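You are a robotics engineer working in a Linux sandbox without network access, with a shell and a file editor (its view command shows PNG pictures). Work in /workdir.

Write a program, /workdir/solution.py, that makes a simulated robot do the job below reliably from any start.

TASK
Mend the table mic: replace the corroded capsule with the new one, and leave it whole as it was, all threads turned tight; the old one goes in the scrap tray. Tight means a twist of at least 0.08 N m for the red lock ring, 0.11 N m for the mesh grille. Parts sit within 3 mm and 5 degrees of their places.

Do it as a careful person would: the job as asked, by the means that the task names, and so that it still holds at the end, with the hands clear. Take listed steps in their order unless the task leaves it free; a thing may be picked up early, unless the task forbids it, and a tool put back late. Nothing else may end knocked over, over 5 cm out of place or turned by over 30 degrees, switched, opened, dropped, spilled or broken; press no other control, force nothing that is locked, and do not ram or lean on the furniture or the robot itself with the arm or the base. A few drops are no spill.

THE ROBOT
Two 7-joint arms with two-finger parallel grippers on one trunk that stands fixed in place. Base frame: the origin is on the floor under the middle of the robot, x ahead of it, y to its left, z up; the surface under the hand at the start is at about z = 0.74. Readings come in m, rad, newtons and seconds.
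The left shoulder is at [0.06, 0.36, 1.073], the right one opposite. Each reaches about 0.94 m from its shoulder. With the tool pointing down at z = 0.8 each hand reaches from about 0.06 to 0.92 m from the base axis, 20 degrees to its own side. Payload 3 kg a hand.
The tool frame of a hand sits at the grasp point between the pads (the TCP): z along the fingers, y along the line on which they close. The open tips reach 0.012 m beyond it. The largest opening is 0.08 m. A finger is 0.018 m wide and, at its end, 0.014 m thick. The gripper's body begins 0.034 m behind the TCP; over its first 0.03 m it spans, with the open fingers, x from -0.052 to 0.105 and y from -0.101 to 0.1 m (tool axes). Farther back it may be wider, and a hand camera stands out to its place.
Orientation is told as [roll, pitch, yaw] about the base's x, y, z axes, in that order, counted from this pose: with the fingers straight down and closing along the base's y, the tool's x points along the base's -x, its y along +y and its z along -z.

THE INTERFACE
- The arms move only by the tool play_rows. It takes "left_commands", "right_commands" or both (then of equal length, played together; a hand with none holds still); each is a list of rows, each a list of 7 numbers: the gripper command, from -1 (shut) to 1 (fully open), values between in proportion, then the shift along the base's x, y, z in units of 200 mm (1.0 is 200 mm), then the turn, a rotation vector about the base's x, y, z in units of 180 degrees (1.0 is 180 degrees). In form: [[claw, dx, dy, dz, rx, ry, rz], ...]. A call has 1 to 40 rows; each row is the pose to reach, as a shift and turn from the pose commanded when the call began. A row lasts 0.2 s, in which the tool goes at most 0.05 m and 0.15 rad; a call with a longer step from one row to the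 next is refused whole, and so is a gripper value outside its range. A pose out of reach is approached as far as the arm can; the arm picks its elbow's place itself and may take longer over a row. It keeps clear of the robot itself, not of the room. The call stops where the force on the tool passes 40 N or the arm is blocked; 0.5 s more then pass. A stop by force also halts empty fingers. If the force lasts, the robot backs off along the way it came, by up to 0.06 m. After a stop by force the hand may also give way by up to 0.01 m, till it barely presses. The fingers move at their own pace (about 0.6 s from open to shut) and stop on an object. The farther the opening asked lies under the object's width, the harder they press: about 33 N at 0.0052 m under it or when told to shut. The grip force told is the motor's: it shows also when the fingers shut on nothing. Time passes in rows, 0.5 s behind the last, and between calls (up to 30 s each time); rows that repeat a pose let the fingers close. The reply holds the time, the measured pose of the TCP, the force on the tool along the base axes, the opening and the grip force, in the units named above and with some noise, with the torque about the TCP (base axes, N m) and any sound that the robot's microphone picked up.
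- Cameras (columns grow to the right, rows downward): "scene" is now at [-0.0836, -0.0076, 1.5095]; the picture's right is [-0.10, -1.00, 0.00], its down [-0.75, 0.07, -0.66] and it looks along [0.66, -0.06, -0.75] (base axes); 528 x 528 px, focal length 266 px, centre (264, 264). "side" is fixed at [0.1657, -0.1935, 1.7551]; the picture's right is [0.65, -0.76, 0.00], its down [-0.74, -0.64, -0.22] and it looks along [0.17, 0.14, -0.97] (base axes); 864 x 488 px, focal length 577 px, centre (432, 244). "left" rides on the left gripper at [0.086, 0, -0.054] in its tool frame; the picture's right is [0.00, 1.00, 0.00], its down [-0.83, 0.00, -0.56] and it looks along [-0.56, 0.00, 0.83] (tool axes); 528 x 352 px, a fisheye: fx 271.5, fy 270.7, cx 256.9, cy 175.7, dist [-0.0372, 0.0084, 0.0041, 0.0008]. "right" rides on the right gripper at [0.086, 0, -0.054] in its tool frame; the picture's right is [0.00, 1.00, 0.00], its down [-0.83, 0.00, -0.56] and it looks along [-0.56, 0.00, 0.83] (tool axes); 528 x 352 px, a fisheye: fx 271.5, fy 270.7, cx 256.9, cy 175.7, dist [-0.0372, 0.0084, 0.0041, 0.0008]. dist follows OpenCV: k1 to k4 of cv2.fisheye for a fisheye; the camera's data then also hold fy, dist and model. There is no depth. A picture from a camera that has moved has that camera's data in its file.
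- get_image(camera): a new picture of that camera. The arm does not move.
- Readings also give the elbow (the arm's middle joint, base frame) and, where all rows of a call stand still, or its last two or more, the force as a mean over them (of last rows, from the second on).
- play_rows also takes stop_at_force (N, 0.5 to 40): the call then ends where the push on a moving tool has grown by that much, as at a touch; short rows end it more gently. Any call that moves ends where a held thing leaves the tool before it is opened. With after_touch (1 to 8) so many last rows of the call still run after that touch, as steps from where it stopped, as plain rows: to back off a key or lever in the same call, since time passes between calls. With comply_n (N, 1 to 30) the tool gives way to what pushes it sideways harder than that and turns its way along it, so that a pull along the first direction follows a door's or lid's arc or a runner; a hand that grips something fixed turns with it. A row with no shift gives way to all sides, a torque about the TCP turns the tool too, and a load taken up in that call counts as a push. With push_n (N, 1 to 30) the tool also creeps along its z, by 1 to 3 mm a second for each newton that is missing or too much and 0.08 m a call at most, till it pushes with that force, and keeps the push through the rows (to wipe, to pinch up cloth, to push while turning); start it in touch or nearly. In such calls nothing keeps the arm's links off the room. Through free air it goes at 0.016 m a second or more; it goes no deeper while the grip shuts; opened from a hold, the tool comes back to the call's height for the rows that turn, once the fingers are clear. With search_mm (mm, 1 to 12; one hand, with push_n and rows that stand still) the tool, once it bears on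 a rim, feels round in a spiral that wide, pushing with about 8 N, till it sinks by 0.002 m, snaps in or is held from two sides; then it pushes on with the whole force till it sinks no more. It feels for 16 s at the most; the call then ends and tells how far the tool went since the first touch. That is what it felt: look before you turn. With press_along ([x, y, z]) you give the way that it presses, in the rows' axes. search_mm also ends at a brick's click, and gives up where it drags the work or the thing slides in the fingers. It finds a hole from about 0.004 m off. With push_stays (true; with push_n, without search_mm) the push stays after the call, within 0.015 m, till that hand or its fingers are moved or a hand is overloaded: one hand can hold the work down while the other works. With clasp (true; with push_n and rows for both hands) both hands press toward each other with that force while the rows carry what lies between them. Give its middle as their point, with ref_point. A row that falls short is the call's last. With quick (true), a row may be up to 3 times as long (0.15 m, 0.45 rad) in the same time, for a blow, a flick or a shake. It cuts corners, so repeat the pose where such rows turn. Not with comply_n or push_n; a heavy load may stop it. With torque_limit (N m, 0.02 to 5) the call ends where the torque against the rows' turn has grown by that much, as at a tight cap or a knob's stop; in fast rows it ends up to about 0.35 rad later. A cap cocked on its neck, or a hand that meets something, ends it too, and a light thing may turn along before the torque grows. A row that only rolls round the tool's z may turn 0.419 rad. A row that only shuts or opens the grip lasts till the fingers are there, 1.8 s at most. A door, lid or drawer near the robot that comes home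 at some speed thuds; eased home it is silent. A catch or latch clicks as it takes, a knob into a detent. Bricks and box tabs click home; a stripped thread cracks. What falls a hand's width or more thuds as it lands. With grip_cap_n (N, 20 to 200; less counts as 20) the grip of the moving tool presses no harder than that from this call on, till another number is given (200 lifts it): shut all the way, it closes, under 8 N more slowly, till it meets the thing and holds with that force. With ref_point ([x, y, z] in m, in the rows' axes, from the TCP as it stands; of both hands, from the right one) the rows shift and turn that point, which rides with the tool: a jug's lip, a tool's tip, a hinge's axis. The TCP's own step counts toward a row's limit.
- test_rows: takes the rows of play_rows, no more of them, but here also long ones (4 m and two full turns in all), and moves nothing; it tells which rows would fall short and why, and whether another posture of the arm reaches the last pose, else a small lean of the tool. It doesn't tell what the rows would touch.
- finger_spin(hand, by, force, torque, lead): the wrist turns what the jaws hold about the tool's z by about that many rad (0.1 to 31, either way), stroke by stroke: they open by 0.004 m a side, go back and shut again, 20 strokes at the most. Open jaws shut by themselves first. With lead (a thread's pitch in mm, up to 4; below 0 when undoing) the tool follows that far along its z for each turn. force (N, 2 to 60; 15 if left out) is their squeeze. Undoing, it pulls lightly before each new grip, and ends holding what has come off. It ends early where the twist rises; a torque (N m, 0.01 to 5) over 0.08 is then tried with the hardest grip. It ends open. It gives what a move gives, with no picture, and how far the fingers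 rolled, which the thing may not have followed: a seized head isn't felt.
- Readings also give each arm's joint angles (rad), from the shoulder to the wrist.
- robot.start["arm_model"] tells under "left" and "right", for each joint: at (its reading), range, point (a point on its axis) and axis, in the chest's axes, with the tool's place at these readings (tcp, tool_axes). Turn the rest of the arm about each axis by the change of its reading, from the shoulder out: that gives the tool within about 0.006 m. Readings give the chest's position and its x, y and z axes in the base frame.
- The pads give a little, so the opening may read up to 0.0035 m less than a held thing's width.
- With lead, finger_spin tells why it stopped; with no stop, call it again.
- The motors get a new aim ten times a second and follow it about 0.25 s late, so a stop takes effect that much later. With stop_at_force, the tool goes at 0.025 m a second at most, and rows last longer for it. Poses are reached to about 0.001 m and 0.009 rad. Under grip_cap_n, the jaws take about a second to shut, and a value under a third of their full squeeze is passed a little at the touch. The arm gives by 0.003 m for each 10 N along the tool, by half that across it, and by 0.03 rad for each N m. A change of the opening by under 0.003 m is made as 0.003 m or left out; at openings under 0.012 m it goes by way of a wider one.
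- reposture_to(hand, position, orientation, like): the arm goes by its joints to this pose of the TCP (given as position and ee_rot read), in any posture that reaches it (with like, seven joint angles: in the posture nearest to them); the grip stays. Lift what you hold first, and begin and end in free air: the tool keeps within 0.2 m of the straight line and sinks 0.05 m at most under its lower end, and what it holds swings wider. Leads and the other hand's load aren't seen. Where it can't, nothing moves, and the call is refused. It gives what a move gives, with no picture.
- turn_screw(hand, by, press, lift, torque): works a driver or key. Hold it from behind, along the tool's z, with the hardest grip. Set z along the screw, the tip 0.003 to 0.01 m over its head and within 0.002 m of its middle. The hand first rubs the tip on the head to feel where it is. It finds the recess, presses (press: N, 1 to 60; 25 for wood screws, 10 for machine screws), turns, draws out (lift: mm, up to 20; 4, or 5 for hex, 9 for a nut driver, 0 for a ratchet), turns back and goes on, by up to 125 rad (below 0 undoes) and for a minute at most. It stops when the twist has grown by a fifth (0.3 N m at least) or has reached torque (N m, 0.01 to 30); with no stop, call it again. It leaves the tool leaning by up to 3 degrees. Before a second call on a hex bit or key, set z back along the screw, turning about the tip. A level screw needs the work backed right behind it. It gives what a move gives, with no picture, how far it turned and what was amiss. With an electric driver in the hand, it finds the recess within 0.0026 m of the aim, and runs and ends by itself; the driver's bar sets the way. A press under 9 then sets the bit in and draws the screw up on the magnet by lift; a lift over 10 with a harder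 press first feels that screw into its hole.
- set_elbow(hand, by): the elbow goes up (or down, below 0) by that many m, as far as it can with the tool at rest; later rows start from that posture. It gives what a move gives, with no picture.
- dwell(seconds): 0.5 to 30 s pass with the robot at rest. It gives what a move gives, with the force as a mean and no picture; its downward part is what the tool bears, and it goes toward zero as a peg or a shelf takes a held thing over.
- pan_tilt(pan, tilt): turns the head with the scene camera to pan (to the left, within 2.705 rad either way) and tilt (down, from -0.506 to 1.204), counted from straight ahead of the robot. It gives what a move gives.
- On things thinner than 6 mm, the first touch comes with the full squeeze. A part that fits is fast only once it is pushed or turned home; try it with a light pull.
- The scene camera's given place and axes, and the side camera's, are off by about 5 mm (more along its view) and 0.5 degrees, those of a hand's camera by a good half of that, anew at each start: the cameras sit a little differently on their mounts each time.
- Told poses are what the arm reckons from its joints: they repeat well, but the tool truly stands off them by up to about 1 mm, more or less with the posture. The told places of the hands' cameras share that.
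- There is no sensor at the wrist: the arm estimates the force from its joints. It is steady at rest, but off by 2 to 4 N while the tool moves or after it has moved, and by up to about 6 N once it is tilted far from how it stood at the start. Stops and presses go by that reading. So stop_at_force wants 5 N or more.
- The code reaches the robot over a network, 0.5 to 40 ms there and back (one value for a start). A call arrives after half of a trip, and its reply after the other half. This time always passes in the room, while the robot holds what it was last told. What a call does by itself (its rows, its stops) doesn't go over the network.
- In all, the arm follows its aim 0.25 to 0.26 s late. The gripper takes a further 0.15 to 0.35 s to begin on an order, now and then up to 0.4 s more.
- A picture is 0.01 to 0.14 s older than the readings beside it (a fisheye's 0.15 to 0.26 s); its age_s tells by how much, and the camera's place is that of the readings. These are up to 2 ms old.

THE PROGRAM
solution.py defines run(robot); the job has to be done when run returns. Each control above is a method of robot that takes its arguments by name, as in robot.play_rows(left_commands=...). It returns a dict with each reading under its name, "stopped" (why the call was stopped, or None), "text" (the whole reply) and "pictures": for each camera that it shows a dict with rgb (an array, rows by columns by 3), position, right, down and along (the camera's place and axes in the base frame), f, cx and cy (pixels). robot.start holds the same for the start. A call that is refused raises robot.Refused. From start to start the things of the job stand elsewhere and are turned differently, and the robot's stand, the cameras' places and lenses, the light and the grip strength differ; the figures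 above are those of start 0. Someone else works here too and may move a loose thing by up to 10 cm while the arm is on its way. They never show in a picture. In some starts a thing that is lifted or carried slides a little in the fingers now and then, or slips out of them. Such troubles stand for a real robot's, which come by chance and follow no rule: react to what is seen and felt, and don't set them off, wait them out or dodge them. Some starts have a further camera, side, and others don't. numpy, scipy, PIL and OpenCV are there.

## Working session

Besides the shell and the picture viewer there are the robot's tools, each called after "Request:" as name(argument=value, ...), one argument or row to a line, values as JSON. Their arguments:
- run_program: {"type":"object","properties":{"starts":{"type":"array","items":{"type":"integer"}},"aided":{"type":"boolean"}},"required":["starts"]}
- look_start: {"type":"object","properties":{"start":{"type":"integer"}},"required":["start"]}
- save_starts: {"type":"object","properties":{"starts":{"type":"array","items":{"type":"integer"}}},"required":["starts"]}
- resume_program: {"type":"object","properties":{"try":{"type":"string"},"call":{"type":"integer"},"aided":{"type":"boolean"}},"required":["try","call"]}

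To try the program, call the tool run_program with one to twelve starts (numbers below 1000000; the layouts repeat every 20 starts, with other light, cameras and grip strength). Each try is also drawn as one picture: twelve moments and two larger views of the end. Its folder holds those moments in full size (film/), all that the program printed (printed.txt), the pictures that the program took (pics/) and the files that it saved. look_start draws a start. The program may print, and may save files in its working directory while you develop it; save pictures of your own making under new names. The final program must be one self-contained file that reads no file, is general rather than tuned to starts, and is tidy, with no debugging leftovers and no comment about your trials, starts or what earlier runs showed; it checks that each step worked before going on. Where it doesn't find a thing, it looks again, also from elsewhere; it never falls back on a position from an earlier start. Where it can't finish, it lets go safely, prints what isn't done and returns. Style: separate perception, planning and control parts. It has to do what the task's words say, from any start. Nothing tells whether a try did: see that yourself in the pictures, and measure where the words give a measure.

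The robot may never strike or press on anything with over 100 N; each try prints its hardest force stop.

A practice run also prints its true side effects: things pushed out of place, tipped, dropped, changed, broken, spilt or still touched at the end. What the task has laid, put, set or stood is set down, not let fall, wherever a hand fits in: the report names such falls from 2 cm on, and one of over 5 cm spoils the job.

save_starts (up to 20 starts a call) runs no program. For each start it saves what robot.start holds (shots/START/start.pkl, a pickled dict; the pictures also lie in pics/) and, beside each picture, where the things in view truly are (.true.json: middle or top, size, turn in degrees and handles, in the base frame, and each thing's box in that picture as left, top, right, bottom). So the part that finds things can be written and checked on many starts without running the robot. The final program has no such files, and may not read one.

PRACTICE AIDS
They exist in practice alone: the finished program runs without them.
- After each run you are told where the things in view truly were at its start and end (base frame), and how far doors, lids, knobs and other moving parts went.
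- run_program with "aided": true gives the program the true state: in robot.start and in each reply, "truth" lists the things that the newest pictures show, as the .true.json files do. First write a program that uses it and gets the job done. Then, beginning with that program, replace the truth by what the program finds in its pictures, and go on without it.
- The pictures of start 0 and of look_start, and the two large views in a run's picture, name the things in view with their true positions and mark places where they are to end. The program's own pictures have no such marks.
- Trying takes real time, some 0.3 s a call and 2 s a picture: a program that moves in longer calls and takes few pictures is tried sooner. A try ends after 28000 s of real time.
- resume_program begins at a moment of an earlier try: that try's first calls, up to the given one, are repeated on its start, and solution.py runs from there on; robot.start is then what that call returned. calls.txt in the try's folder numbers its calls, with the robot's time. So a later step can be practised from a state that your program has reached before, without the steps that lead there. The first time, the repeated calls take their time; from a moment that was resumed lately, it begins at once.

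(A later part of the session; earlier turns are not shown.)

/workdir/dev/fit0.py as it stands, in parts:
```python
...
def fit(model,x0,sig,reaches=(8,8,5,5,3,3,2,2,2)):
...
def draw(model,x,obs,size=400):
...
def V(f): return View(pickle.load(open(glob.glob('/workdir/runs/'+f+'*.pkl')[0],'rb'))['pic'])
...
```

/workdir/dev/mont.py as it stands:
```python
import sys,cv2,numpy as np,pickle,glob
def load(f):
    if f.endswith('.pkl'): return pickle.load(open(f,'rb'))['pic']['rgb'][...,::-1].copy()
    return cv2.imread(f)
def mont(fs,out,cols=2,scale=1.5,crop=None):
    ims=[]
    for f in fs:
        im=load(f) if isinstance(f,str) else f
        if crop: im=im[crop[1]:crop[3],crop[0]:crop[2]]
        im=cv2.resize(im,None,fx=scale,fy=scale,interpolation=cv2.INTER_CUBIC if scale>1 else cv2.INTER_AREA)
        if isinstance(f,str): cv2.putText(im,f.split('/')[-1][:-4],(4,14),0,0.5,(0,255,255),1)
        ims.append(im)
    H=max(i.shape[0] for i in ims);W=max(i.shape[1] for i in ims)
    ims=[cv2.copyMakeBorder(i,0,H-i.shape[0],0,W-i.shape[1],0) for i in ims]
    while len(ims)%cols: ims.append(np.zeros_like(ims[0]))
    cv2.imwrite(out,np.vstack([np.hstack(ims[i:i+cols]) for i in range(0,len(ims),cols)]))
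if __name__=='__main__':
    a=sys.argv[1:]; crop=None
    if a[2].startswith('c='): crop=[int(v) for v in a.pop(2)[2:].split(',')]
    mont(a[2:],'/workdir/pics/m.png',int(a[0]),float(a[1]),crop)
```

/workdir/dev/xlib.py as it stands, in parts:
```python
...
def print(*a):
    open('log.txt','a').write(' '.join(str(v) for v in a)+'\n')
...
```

View /workdir/pics/m.png

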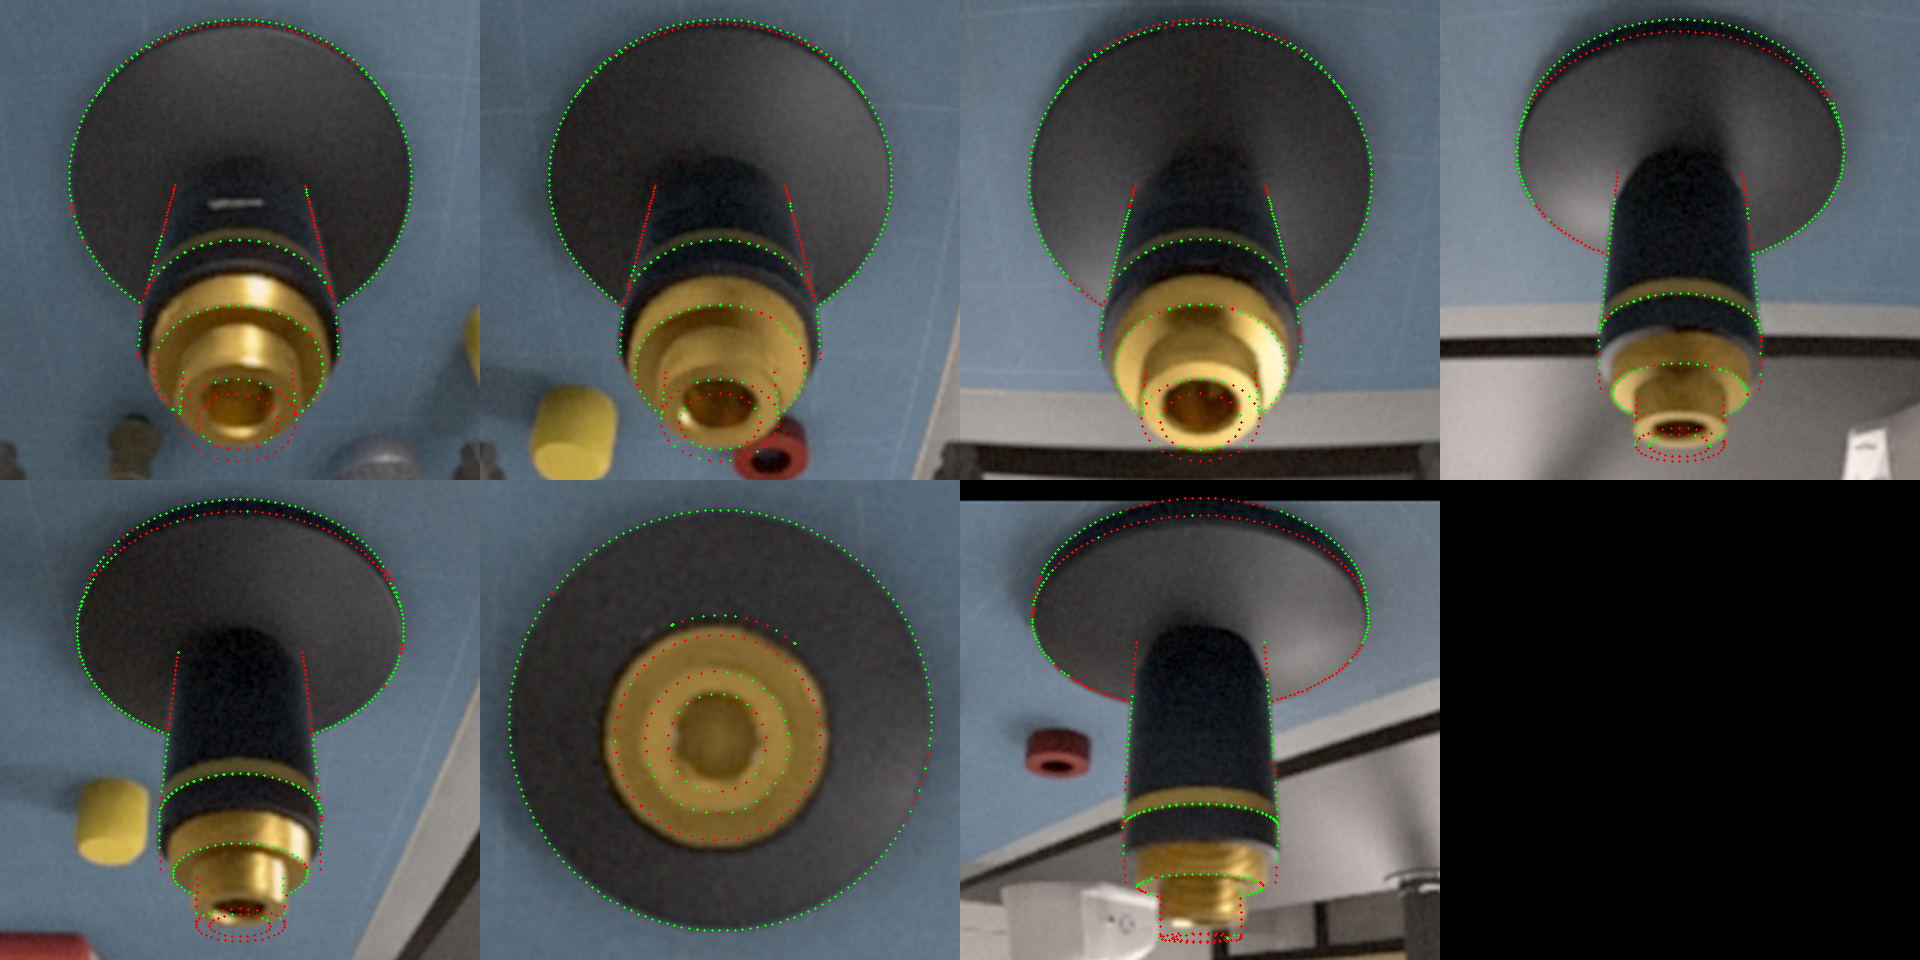

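```bash
cd /workdir/dev; cat > fit1.py <<'EOF'
from fit0 import *
e0=np.array([0.38,3.58,-8.68,-0.31,1.35,-0.27])/1000
vs=[V(f'013_start2/x0{i}') for i in range(1,8)]
def prof(d): return np.array([[.055,0],[.055,d[0]],[.018,0.013],[d[1],0.035],[d[2],d[3]],[d[2]+1e-4,d[4]],[d[5],d[6]],[d[7],d[6]],[d[7],d[8]],[d[9],d[8]],[d[9],d[10]],[d[11],d[10]],[d[11],d[10]-0.01]])
d0=np.array([7.2,20.5,22,72,76,22,85,18.5,93.5,11.5,103,7.3])/1000
def model(x): return [(v,x[:6],prof(x[9:]),[0,1,4,5,7,8,10,11],x[6:9],Z) for v in vs]
x0=np.r_[e0,0.3193,-0.1457,0.749,d0]; sig=np.r_[[.003]*3,[.006]*3,.002,.002,.0003,[.001]*12]
x,obs=fit(model,x0,sig,(2.5,2.5,2,2,2,1.5,1.5)); print(x[:9]*1000); print(prof(x[9:]).T*1000); np.save('cam2.npy',x[:6]); e=x[:6]
ims=[draw(model,x,obs)[i] for i in (0,2,6)]
def part(name,files,prof,d0,circ,c,show,lying=None):
    vs=[V(f) for f in files]
    def model(x):
        a=Z if lying is None else np.array([np.cos(x[3])*np.cos(x[4]),np.sin(x[3])*np.cos(x[4]),np.sin(x[4])])
        return [(v,e,prof(x[5:]),circ,x[:3],a) for v in vs]
    x0=np.r_[c,lying or 0,-0.14,np.array(d0)/1000]
    x,obs=fit(model,x0,np.r_[.003,.003,.0002 if lying is None else .001,1,.05,[1e-6]*len(d0)],(6,6,4,4,3,2))
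    x,obs=fit(model,x,np.r_[.003,.003,.0002 if lying is None else .001,1,.05,[.001]*len(d0)],(2.5,2.5,2,2,1.5,1.5))
    print(name,x[:3]*1000,np.degrees(x[3:5])); print(prof(x[5:]).T*1000); d=draw(model,x,obs); ims.extend(d[i] for i in show)
P='013_start2/x'
part('ring',[P+'12',P+'13',P+'10',P+'11',P+'01',P+'03',P+'04',P+'07'],lambda d:np.array([[d[0],0],[d[0],d[1]],[d[2],d[1]],[d[2],0]]),[16,13.5,9.3],[0,1,2],[0.299,-0.027,0.749],[1])
part('foam',[P+'10',P+'11',P+'12',P+'13',P+'09',P+'01',P+'03',P+'07'],lambda d:np.array([[d[0],0],[d[0],d[1]],[d[2],d[3]]]),[16.5,26.5,13.5,30.5],[0,1,2],[0.38,-0.042,0.749],[0,3])
part('grille',[P+'08',P+'09',P+'10',P+'02',P+'05',P+'07'],lambda d:np.array([[d[0],0],[d[0],d[1]],[d[2],d[1]+1e-4],[d[2],d[3]],[d[4],d[3]+1e-4],[d[5],0.062],[d[6],0.066],[0.001,0.068]]),[22,13,21.3,55,22,18,10],[0,1,4],[0.459,-0.085,0.749],[0,1,5])
h=np.radians(152); a=np.array([np.cos(h),np.sin(h),-0.14])
part('capsule',[P+'14',P+'15',P+'16',P+'17'],lambda d:np.array([[d[0],0],[d[0],d[1]],[d[2],d[1]],[d[2],d[3]],[d[4],d[3]],[d[4],d[5]]]),[6.7,9,11.5,12,8.5,35.5],[0,2,3,5],np.array([0.415,-0.295,0.7595])-a*0.018,[0,1,2,3],lying=h)
part('nest',[P+'17',P+'16',P+'14'],lambda d:np.array([[d[0],0],[d[0],d[1]],[d[2],d[1]],[d[2],0]]),[17,10,7.3],[0,1,2],[0.475,-0.275,0.749],[0,1])
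mont(ims,'/workdir/pics/m.png',5,1)
EOF
python3 fit1.py
```

```text
n 3161 med res 0.32425312697888076
[   0.18    4.02   -8.89    0.97    2.38   -0.31  319.21 -145.7   748.79]
[[ 55.    55.    18.    21.12  21.9   22.    21.87  18.4   18.4   11.52  11.52   7.64   7.64]
 [  0.     7.56  13.    35.    71.56  76.2   84.84  84.84  93.79  93.79 103.4  103.4   93.4 ]]
n 916 med res 0.48603834072128876
n 906 med res 0.2643517684191553
ring [298.1  -27.05 748.97] [ 0.   -8.02]
[[16.3  16.3   8.35  8.35]
 [ 0.   13.26 13.26  0.  ]]
n 1092 med res 0.4176184497773675
n 1068 med res 0.27374032791704456
foam [379.38 -42.14 748.82] [ 0.   -8.02]
[[16.49 16.49 13.07]
 [ 0.   25.58 30.21]]
n 990 med res 0.5653530806302954
n 978 med res 0.4736070577055223
grille [458.95 -84.97 748.95] [ 0.   -8.02]
[[21.98 21.98 21.21 21.21 21.72 17.99 10.01  1.  ]
 [ 0.   13.16 13.26 54.71 54.81 62.   66.   68.  ]]
n 433 med res 0.7011242229491521
n 418 med res 0.2922396808862696
capsule [ 429.74 -305.67  762.55] [147.17  -6.86]
[[ 5.89  5.89 11.33 11.33  8.28  8.28]
 [ 0.    9.29  9.29 12.53 12.53 35.01]]
n 326 med res 0.8484087511897116
n 326 med res 0.57801681756974
nest [ 475.05 -275.54  748.98] [ 0.   -8.02]
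[[16.96 16.96  7.81  7.81]
 [ 0.    9.82  9.82  0.  ]]
```

View /workdir/pics/m.png

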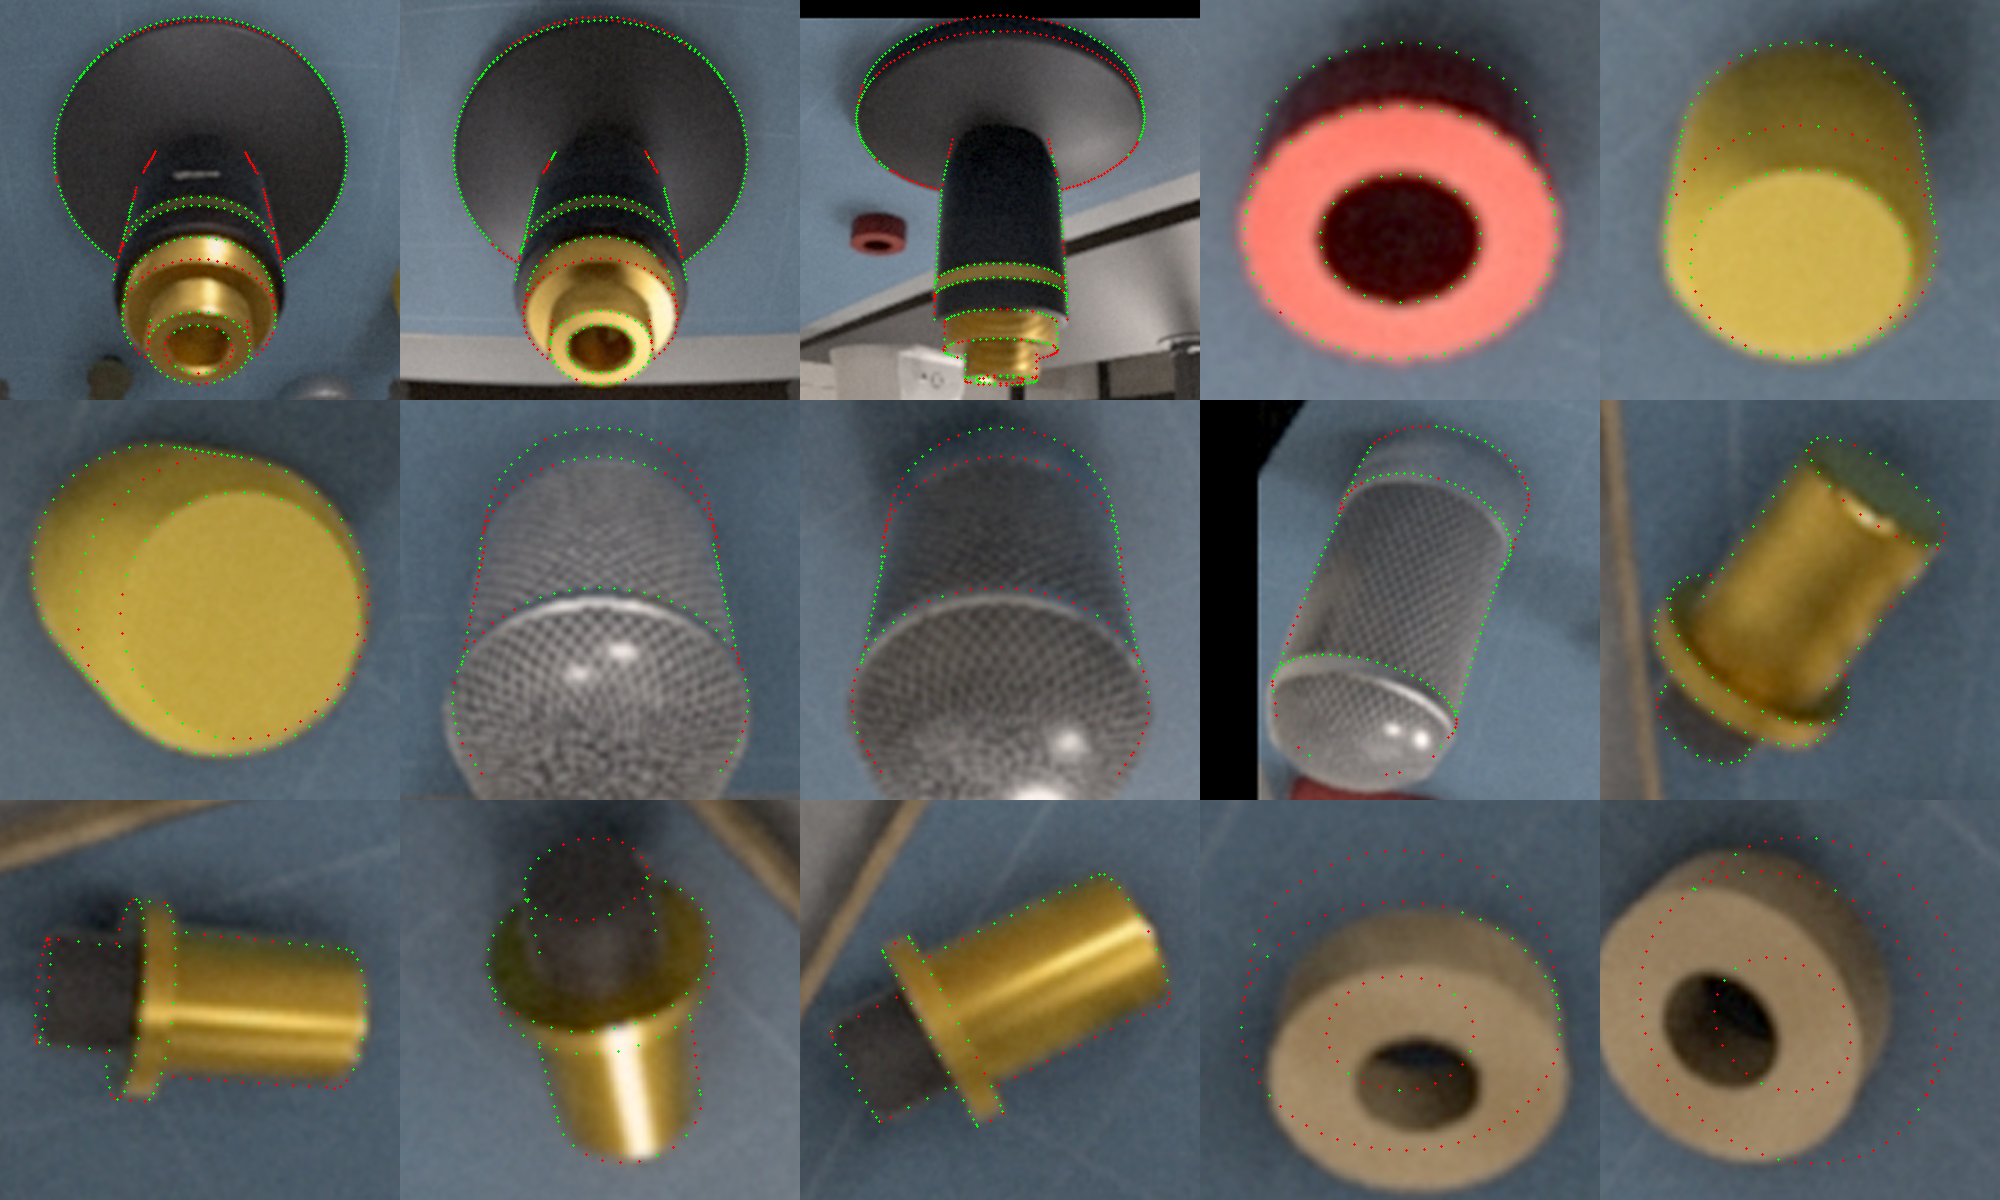

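```bash
cd /workdir; ls; ls dev; cat dev/xlib.py; cat dev/mont.py
```

```text
dev
pics
runs
shots
solution.py
start0
cam2.npy
e1.py
e10.py
e11.py
e2.py
e3.py
e4.py
e5.py
e6.py
e7.py
e8.py
e9.py
fit0.py
fit1.py
mont.py
tq.sh
xlib.py
import numpy as np, cv2, pickle, time
from scipy.spatial.transform import Rotation as Rot
DOWN = np.diag([-1.0, 1.0, -1.0])
def rv(v): return Rot.from_rotvec(v).as_matrix()
def rz(a): return rv([0,0,np.radians(a)])
def ry(a): return rv([0,np.radians(a),0])
def rx(a): return rv([np.radians(a),0,0])
A=lambda *a: np.array(a,float)
def ori(o): return rz(o[0])@ry(o[1])@rx(o[2])@DOWN
np.set_printoptions(suppress=True,precision=4,linewidth=200)
def print(*a):
    open('log.txt','a').write(' '.join(str(v) for v in a)+'\n')
class X:
    def __init__(s, robot):
        s.r=robot; s.last=robot.start; s.truth=robot.start.get('truth'); s.n=0
        if 'left_position' not in s.last: s.last=robot.dwell(seconds=0.5)
        s.grip={'left':1.0,'right':1.0}; s.cmd={}
        for h in ('left','right'): s.sync(h)
    def pos(s,h): return np.array(s.last[h+'_position'])
    def rot(s,h): return Rot.from_euler('xyz',s.last[h+'_ee_rot']).as_matrix()@DOWN
    def ypr(s,h):
        r,p,y=s.last[h+'_ee_rot']; P=s.pos(h); sh=0.36 if h=='left' else -0.36
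        g=np.arctan2(P[1]-sh,P[0]-0.06)+(1 if h=='left' else -1)*s.last[h+'_joint angles'][6]
        y+=2*np.pi*np.round((g-y)/2/np.pi)
        return np.degrees([y,p,r])
    def take(s,r,tag='',h=None,full=False):
        if 'left_position' in r: s.last=r
        if r.get('truth'): s.truth=r['truth']
        if full: print(tag,'FULL',r['text'])
        elif h:
            extra=[l[:110] for l in r['text'].split('\n') if not l.startswith(('t:','left_','right_','chest','head')) and 'allow a turn' not in l and 'so far' not in l]
            print(tag,r['t'],h[0],r[h+'_position'],np.round(s.ypr(h),1),'F',r.get(h+'_mean force',r[h+'_contact_force']),'T',r[h+'_wrist_torque'],'w',r[h+'_width'],r[h+'_gripper_force'],extra or '')
        return r
    def sync(s,h): s.cmd[h]=(s.pos(h),s.ypr(h))
    def path(s,h,p,o,step,turn):
        p0,o0=s.cmd[h]
        n=int(max(1,np.ceil(np.linalg.norm(p-p0)/step),np.ceil(np.radians(np.linalg.norm(o-o0))/turn)))
        return [(p0+(p-p0)*k/n,o0+(o-o0)*k/n) for k in range(1,n+1)]
    def play(s,h,pts,tag='',full=False,**kw):
        while pts:
            p0,o0=s.cmd[h]; R0=ori(o0); rows=[]; prev=np.zeros(3)
            for p,o,g in pts[:40]:
                w=Rot.from_matrix(ori(o)@R0.T).as_rotvec()
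                if np.linalg.norm(w-prev)>2: 
                    w=w*(1-2*np.pi/np.linalg.norm(w))
                prev=w
                rows.append([float(v) for v in (g,*((p-p0)/0.2),*(w/np.pi))])
            r=s.take(s.r.play_rows(**{h+'_commands':rows},**kw),tag,h,full)
            if r['stopped'] or 'push_n' in kw or 'comply_n' in kw or 'out of reach' in r['text']: s.sync(h); return r
            s.cmd[h]=pts[:40][-1][:2]; pts=pts[40:]
        return r
    def move(s,h,p=None,o=None,g=None,step=0.04,turn=0.13,hold=0,tag='move',**kw):
        p=s.cmd[h][0] if p is None else np.array(p,float); o=s.cmd[h][1] if o is None else np.array((list(np.atleast_1d(o))+[0,0])[:3],float)
        if g is not None: s.grip[h]=g
        pts=[(a,b,s.grip[h]) for a,b in s.path(h,p,o,step,turn)]
        return s.play(h,pts+pts[-1:]*hold,tag,**kw)
    def rel(s,h,d,**kw): return s.move(h,s.cmd[h][0]+np.array(d,float),**kw)
    def z(s,h,z,**kw): return s.move(h,[*s.cmd[h][0][:2],z],**kw)
    def width(s,h,w,**kw): return s.move(h,g=w/0.04-1,tag='grip',**kw)
    def roll(s,h,yaw,turn=0.4,**kw): return s.move(h,o=[yaw,*s.cmd[h][1][1:]],turn=turn,tag='roll',**kw)
    def pic(s,cam,tag=''):
        r=s.r.get_image(camera=cam); s.take(r)
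        p=r['pictures'][cam]; s.n+=1
        pickle.dump(dict(pic=p,truth=r.get('truth'),reply={k:v for k,v in s.last.items() if k!='pictures'}),open(f'x{s.n:02d}_{tag}_{cam}.pkl','wb'))
        return p
    def thing(s,name,t=None):
        for t in (t or s.truth):
            if name in t['name'] and 'centre' in t: return t
    def show(s,*only):
        for t in s.truth:
            if 'centre' in t and not any(k in t['name'] for k in ('board','leaflet','cooler','tray')) and (not only or any(k in t['name'] for k in only)): print('   truth',*[v for k,v in t.items() if k!='box'])
    def brief(s,*names):
        print('   T',*[f"{n}: z{t['centre'][2]} y{t['yaw']}" for n in names for t in [s.thing(n)] if t])
    def aim(s,h,target,dist,yaw=0,pitch=0,**kw):
        R=ori([yaw,pitch,0])
        cam=A(0.086,0,-0.054); al=A(-0.56,0,0.83)
        return s.move(h,np.array(target)-R@(cam+al*dist),[yaw,pitch,0],**kw)
import sys,cv2,numpy as np,pickle,glob
def load(f):
    if f.endswith('.pkl'): return pickle.load(open(f,'rb'))['pic']['rgb'][...,::-1].copy()
    return cv2.imread(f)
def mont(fs,out,cols=2,scale=1.5,crop=None):
    ims=[]
    for f in fs:
        im=load(f) if isinstance(f,str) else f
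        if crop: im=im[crop[1]:crop[3],crop[0]:crop[2]]
        im=cv2.resize(im,None,fx=scale,fy=scale,interpolation=cv2.INTER_CUBIC if scale>1 else cv2.INTER_AREA)
        if isinstance(f,str): cv2.putText(im,f.split('/')[-1][:-4],(4,14),0,0.5,(0,255,255),1)
        ims.append(im)
    H=max(i.shape[0] for i in ims);W=max(i.shape[1] for i in ims)
    ims=[cv2.copyMakeBorder(i,0,H-i.shape[0],0,W-i.shape[1],0) for i in ims]
    while len(ims)%cols: ims.append(np.zeros_like(ims[0]))
    cv2.imwrite(out,np.vstack([np.hstack(ims[i:i+cols]) for i in range(0,len(ims),cols)]))
if __name__=='__main__':
    a=sys.argv[1:]; crop=None
    if a[2].startswith('c='): crop=[int(v) for v in a.pop(2)[2:].split(',')]
    mont(a[2:],'/workdir/pics/m.png',int(a[0]),float(a[1]),crop)
```

```bash
cd /workdir; cat dev/fit0.py; cat dev/fit1.py; ls runs; ls runs/013_start2 | head -50
```

```text
import sys,glob,pickle,numpy as np,cv2
from scipy.spatial.transform import Rotation as Rot
from mont import mont
np.set_printoptions(suppress=True,precision=2,linewidth=200)
unit=lambda v:v/np.linalg.norm(v,axis=-1,keepdims=True)
class View:
    def __init__(s,p):
        s.p=p; s.img=cv2.GaussianBlur(p['rgb'].astype(np.float32),(0,0),0.7)
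        s.eye0=np.array(p['position']); s.ax0=Rot.from_matrix(np.array([p['right'],p['down'],p['along']]).T).as_matrix()
    def cam(s,e): return s.eye0+s.ax0@e[:3], s.ax0@Rot.from_rotvec(e[3:]).as_matrix()
    def proj(s,P,e):
        eye,ax=s.cam(e); c=(P-eye)@ax; r=np.hypot(c[:,0],c[:,1])+1e-12; t=np.arctan2(r,c[:,2]); k=s.p['dist']
        td=t*(1+k[0]*t**2+k[1]*t**4+k[2]*t**6+k[3]*t**8)
        return np.stack([s.p['cx']+s.p['f']*td*c[:,0]/r,s.p['cy']+s.p['fy']*td*c[:,1]/r],1)
def place(prof,S,o,a,eye):
    i=S[:,0].astype(int); j=np.minimum(i+1,len(prof)-1); rz=prof[i]+(prof[j]-prof[i])*S[:,1:2]
    e1=unit((eye-o)-a*((eye-o)@a)); e2=np.cross(a,e1)
    return o+rz[:,1:]*a+rz[:,:1]*(np.cos(S[:,2:3])*e1+np.sin(S[:,2:3])*e2)
def inside(prof,o,a,P):
    d=P-o; z=d@a; r=np.linalg.norm(d-z[...,None]*a,axis=-1)
    poly=np.vstack([[0,prof[0,1]],prof,[0,prof[-1,1]]]); res=np.zeros(z.shape,bool)
    for (r0,z0),(r1,z1) in zip(poly,np.roll(poly,-1,0)):
        if z0!=z1: res^=((z0>z)!=(z1>z))&(r<r0+(z-z0)*(r1-r0)/(z1-z0))
    return res
def samples(prof,circles,o,a,eye):
    d=eye-o; ez=d@a; er=np.linalg.norm(d-ez*a); S=[];T=[]
    for i in circles:
        n=int(max(24,prof[i,0]*2*np.pi/0.002))
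        for ph in np.arange(n)*2*np.pi/n: S.append((i,0,ph)); T.append((i,0,ph+0.01))
    for i in range(len(prof)-1):
        dr,dz=prof[i+1]-prof[i]
        if dz<0.001: continue
        c=(prof[i,0]+(ez-prof[i,1])*dr/dz)/er
        if abs(c)<1:
            n=int(max(1,dz/0.002))
            for t in (np.arange(n)+.5)/n:
                for sg in (1,-1): S.append((i,t,sg*np.arccos(c))); T.append((i,t+0.01,sg*np.arccos(c)))
    S=np.array(S);T=np.array(T); P=place(prof,S,o,a,eye)
    ray=P[:,None]+unit(eye-P)[:,None]*np.arange(0.0012,0.11,0.001)[None,:,None]
    ok=~inside(prof,o,a,ray).any(1)
    return S[ok],T[ok]
def edges(v,uv,n,reach):
    s=np.arange(-reach-1,reach+1.01,0.25); t=np.stack([-n[:,1],n[:,0]],1); pr=0
    for k in (-1.5,0,1.5):
        q=(uv[:,None]+n[:,None]*s[None,:,None]+k*t[:,None]).astype(np.float32)
        pr=pr+cv2.remap(v.img,q[...,0],q[...,1],cv2.INTER_CUBIC,borderMode=cv2.BORDER_REPLICATE)/3
    g=np.linalg.norm(pr[:,4:]-pr[:,:-4],axis=2); s=s[2:-2]
    pk=(g[:,1:-1]>=g[:,2:])&(g[:,1:-1]>=g[:,:-2]); sc=np.where(pk,g[:,1:-1]*np.exp(-0.5*(s[1:-1]/reach)**2),0)
    i=sc.argmax(1)+1; r=np.arange(len(i)); a,b,c=g[r,i-1],g[r,i],g[r,i+1]
    off=s[i]+0.25*0.5*(a-c)/np.minimum(a-2*b+c,-1e-6)
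    w=np.clip(b/12,0,1)*(sc.max(1)>3)*(uv[:,0]>4)*(uv[:,0]<524)*(uv[:,1]>4)*(uv[:,1]<310)
    return np.where(w>0,off,0),w
def fit(model,x0,sig,reaches=(8,8,5,5,3,3,2,2,2)):
    x=x0.copy()
    for reach in reaches:
        obs=[]
        for v,e,prof,circ,o,a in model(x):
            eye=v.cam(e)[0]; S,T=samples(prof,circ,o,a,eye)
            uv=v.proj(place(prof,S,o,a,eye),e); t=unit(v.proj(place(prof,T,o,a,eye),e)-uv); n=np.stack([t[:,1],-t[:,0]],1)
            off,w=edges(v,uv,n,reach); obs.append((S,uv+n*off[:,None],n,w))
        def res(x): return np.concatenate([((v.proj(place(prof,S,o,a,v.cam(e)[0]),e)-q)*n).sum(1) for (v,e,prof,circ,o,a),(S,q,n,w) in zip(model(x),obs)])
        r=res(x); J=np.stack([(res(x+np.eye(len(x))[k]*1e-5)-r)/1e-5 for k in range(len(x))],1); w0=np.concatenate([o[3] for o in obs]); dx=np.zeros(len(x))
        for it in range(6):
            w=w0/(1+((r+J@dx)/(0.2*reach))**2)**2
            dx=-np.linalg.solve(J.T@(J*w[:,None])+np.diag(1/sig**2),J.T@(w*r)+(x-x0)/sig**2)
        x=x+dx
    print('n',len(r),'med res',np.median(np.abs(r[w0>0])))
    return x,obs
def draw(model,x,obs,size=400):
    out=[]
    for (v,e,prof,circ,o,a),(S,q,n,w) in zip(model(x),obs):
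        uv=v.proj(place(prof,S,o,a,v.cam(e)[0]),e); c=(uv.max(0)+uv.min(0))/2; R=(uv.max(0)-uv.min(0)).max()/2+8; k=size/2/R
        M=np.array([[k,0,size/2-k*c[0]],[0,k,size/2-k*c[1]]]); im=cv2.warpAffine((255*(v.p['rgb'][...,::-1]/255.)**0.7).astype(np.uint8),M,(size,size),flags=cv2.INTER_CUBIC)
        for p,t,ww in zip(uv,q,w):
            cv2.circle(im,tuple(np.round((p-c)*k+size/2).astype(int)),1,(0,255,0) if ww>0 and np.linalg.norm(p-t)<0.7 else (0,0,255),-1)
        out.append(im)
    return out
def V(f): return View(pickle.load(open(glob.glob('/workdir/runs/'+f+'*.pkl')[0],'rb'))['pic'])
Z=np.array([0,0,1.])
if __name__=='__main__':
    vs=[V(f'013_start2/x0{i}') for i in range(1,8)]
    def prof(d): return np.array([[.055,0],[.055,d[0]],[d[1],d[2]],[d[3],d[4]],[d[5],d[6]],[d[7],d[8]],[d[9],d[8]],[d[9],d[10]],[d[11],d[10]],[d[11],d[12]],[d[13],d[12]],[d[13],d[12]-0.01]])
    d0=np.array([6,19.5,12,21.3,73,21.5,77,21.8,85,18,93,11.5,103,7.3])/1000
    def model(x): return [(v,x[:6],prof(x[9:]),[0,1,3,4,6,7,9,10],x[6:9],Z) for v in vs]
    x0=np.r_[np.zeros(6),0.32,-0.1455,0.749,d0]; sig=np.r_[[.003]*3,[.006]*3,.002,.002,.0003,[.002]*14]
    x,obs=fit(model,x0,sig); print(x[:9]*1000); print(prof(x[9:]).T*1000); np.save('cam2.npy',x[:6])
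    mont(draw(model,x,obs,480),'/workdir/pics/m.png',4,1)
from fit0 import *
e0=np.array([0.38,3.58,-8.68,-0.31,1.35,-0.27])/1000
vs=[V(f'013_start2/x0{i}') for i in range(1,8)]
def prof(d): return np.array([[.055,0],[.055,d[0]],[.018,0.013],[d[1],0.035],[d[2],d[3]],[d[2]+1e-4,d[4]],[d[5],d[6]],[d[7],d[6]],[d[7],d[8]],[d[9],d[8]],[d[9],d[10]],[d[11],d[10]],[d[11],d[10]-0.01]])
d0=np.array([7.2,20.5,22,72,76,22,85,18.5,93.5,11.5,103,7.3])/1000
def model(x): return [(v,x[:6],prof(x[9:]),[0,1,4,5,7,8,10,11],x[6:9],Z) for v in vs]
x0=np.r_[e0,0.3193,-0.1457,0.749,d0]; sig=np.r_[[.003]*3,[.006]*3,.002,.002,.0003,[.001]*12]
x,obs=fit(model,x0,sig,(2.5,2.5,2,2,2,1.5,1.5)); print(x[:9]*1000); print(prof(x[9:]).T*1000); np.save('cam2.npy',x[:6]); e=x[:6]
ims=[draw(model,x,obs)[i] for i in (0,2,6)]
def part(name,files,prof,d0,circ,c,show,lying=None):
    vs=[V(f) for f in files]
    def model(x):
        a=Z if lying is None else np.array([np.cos(x[3])*np.cos(x[4]),np.sin(x[3])*np.cos(x[4]),np.sin(x[4])])
        return [(v,e,prof(x[5:]),circ,x[:3],a) for v in vs]
    x0=np.r_[c,lying or 0,-0.14,np.array(d0)/1000]
    x,obs=fit(model,x0,np.r_[.003,.003,.0002 if lying is None else .001,1,.05,[1e-6]*len(d0)],(6,6,4,4,3,2))
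    x,obs=fit(model,x,np.r_[.003,.003,.0002 if lying is None else .001,1,.05,[.001]*len(d0)],(2.5,2.5,2,2,1.5,1.5))
    print(name,x[:3]*1000,np.degrees(x[3:5])); print(prof(x[5:]).T*1000); d=draw(model,x,obs); ims.extend(d[i] for i in show)
P='013_start2/x'
part('ring',[P+'12',P+'13',P+'10',P+'11',P+'01',P+'03',P+'04',P+'07'],lambda d:np.array([[d[0],0],[d[0],d[1]],[d[2],d[1]],[d[2],0]]),[16,13.5,9.3],[0,1,2],[0.299,-0.027,0.749],[1])
part('foam',[P+'10',P+'11',P+'12',P+'13',P+'09',P+'01',P+'03',P+'07'],lambda d:np.array([[d[0],0],[d[0],d[1]],[d[2],d[3]]]),[16.5,26.5,13.5,30.5],[0,1,2],[0.38,-0.042,0.749],[0,3])
part('grille',[P+'08',P+'09',P+'10',P+'02',P+'05',P+'07'],lambda d:np.array([[d[0],0],[d[0],d[1]],[d[2],d[1]+1e-4],[d[2],d[3]],[d[4],d[3]+1e-4],[d[5],0.062],[d[6],0.066],[0.001,0.068]]),[22,13,21.3,55,22,18,10],[0,1,4],[0.459,-0.085,0.749],[0,1,5])
h=np.radians(152); a=np.array([np.cos(h),np.sin(h),-0.14])
part('capsule',[P+'14',P+'15',P+'16',P+'17'],lambda d:np.array([[d[0],0],[d[0],d[1]],[d[2],d[1]],[d[2],d[3]],[d[4],d[3]],[d[4],d[5]]]),[6.7,9,11.5,12,8.5,35.5],[0,2,3,5],np.array([0.415,-0.295,0.7595])-a*0.018,[0,1,2,3],lying=h)
part('nest',[P+'17',P+'16',P+'14'],lambda d:np.array([[d[0],0],[d[0],d[1]],[d[2],d[1]],[d[2],0]]),[17,10,7.3],[0,1,2],[0.475,-0.275,0.749],[0,1])
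mont(ims,'/workdir/pics/m.png',5,1)
002_start0
003_start2
004_start2
005_start2
006_start2
007_start2
008_start2
009_start2
010_start2
011_start2
012_start2
013_start2
calls.txt
film
film.png
log.txt
pics
printed.txt
solution.py
x01_mic_right.pkl
x02_mic_right.pkl
x03_mic_right.pkl
x04_mic_right.pkl
x05_mic_right.pkl
x06_mic_right.pkl
x07_mic_right.pkl
x08_gril_right.pkl
x09_gril_right.pkl
x10_foam_right.pkl
x11_foam_right.pkl
x12_ring_right.pkl
x13_ring_right.pkl
x14_new _right.pkl
x15_new _right.pkl
x16_new _right.pkl
x17_nest_right.pkl
x18_survey_right.pkl
x19_survey_right.pkl
```

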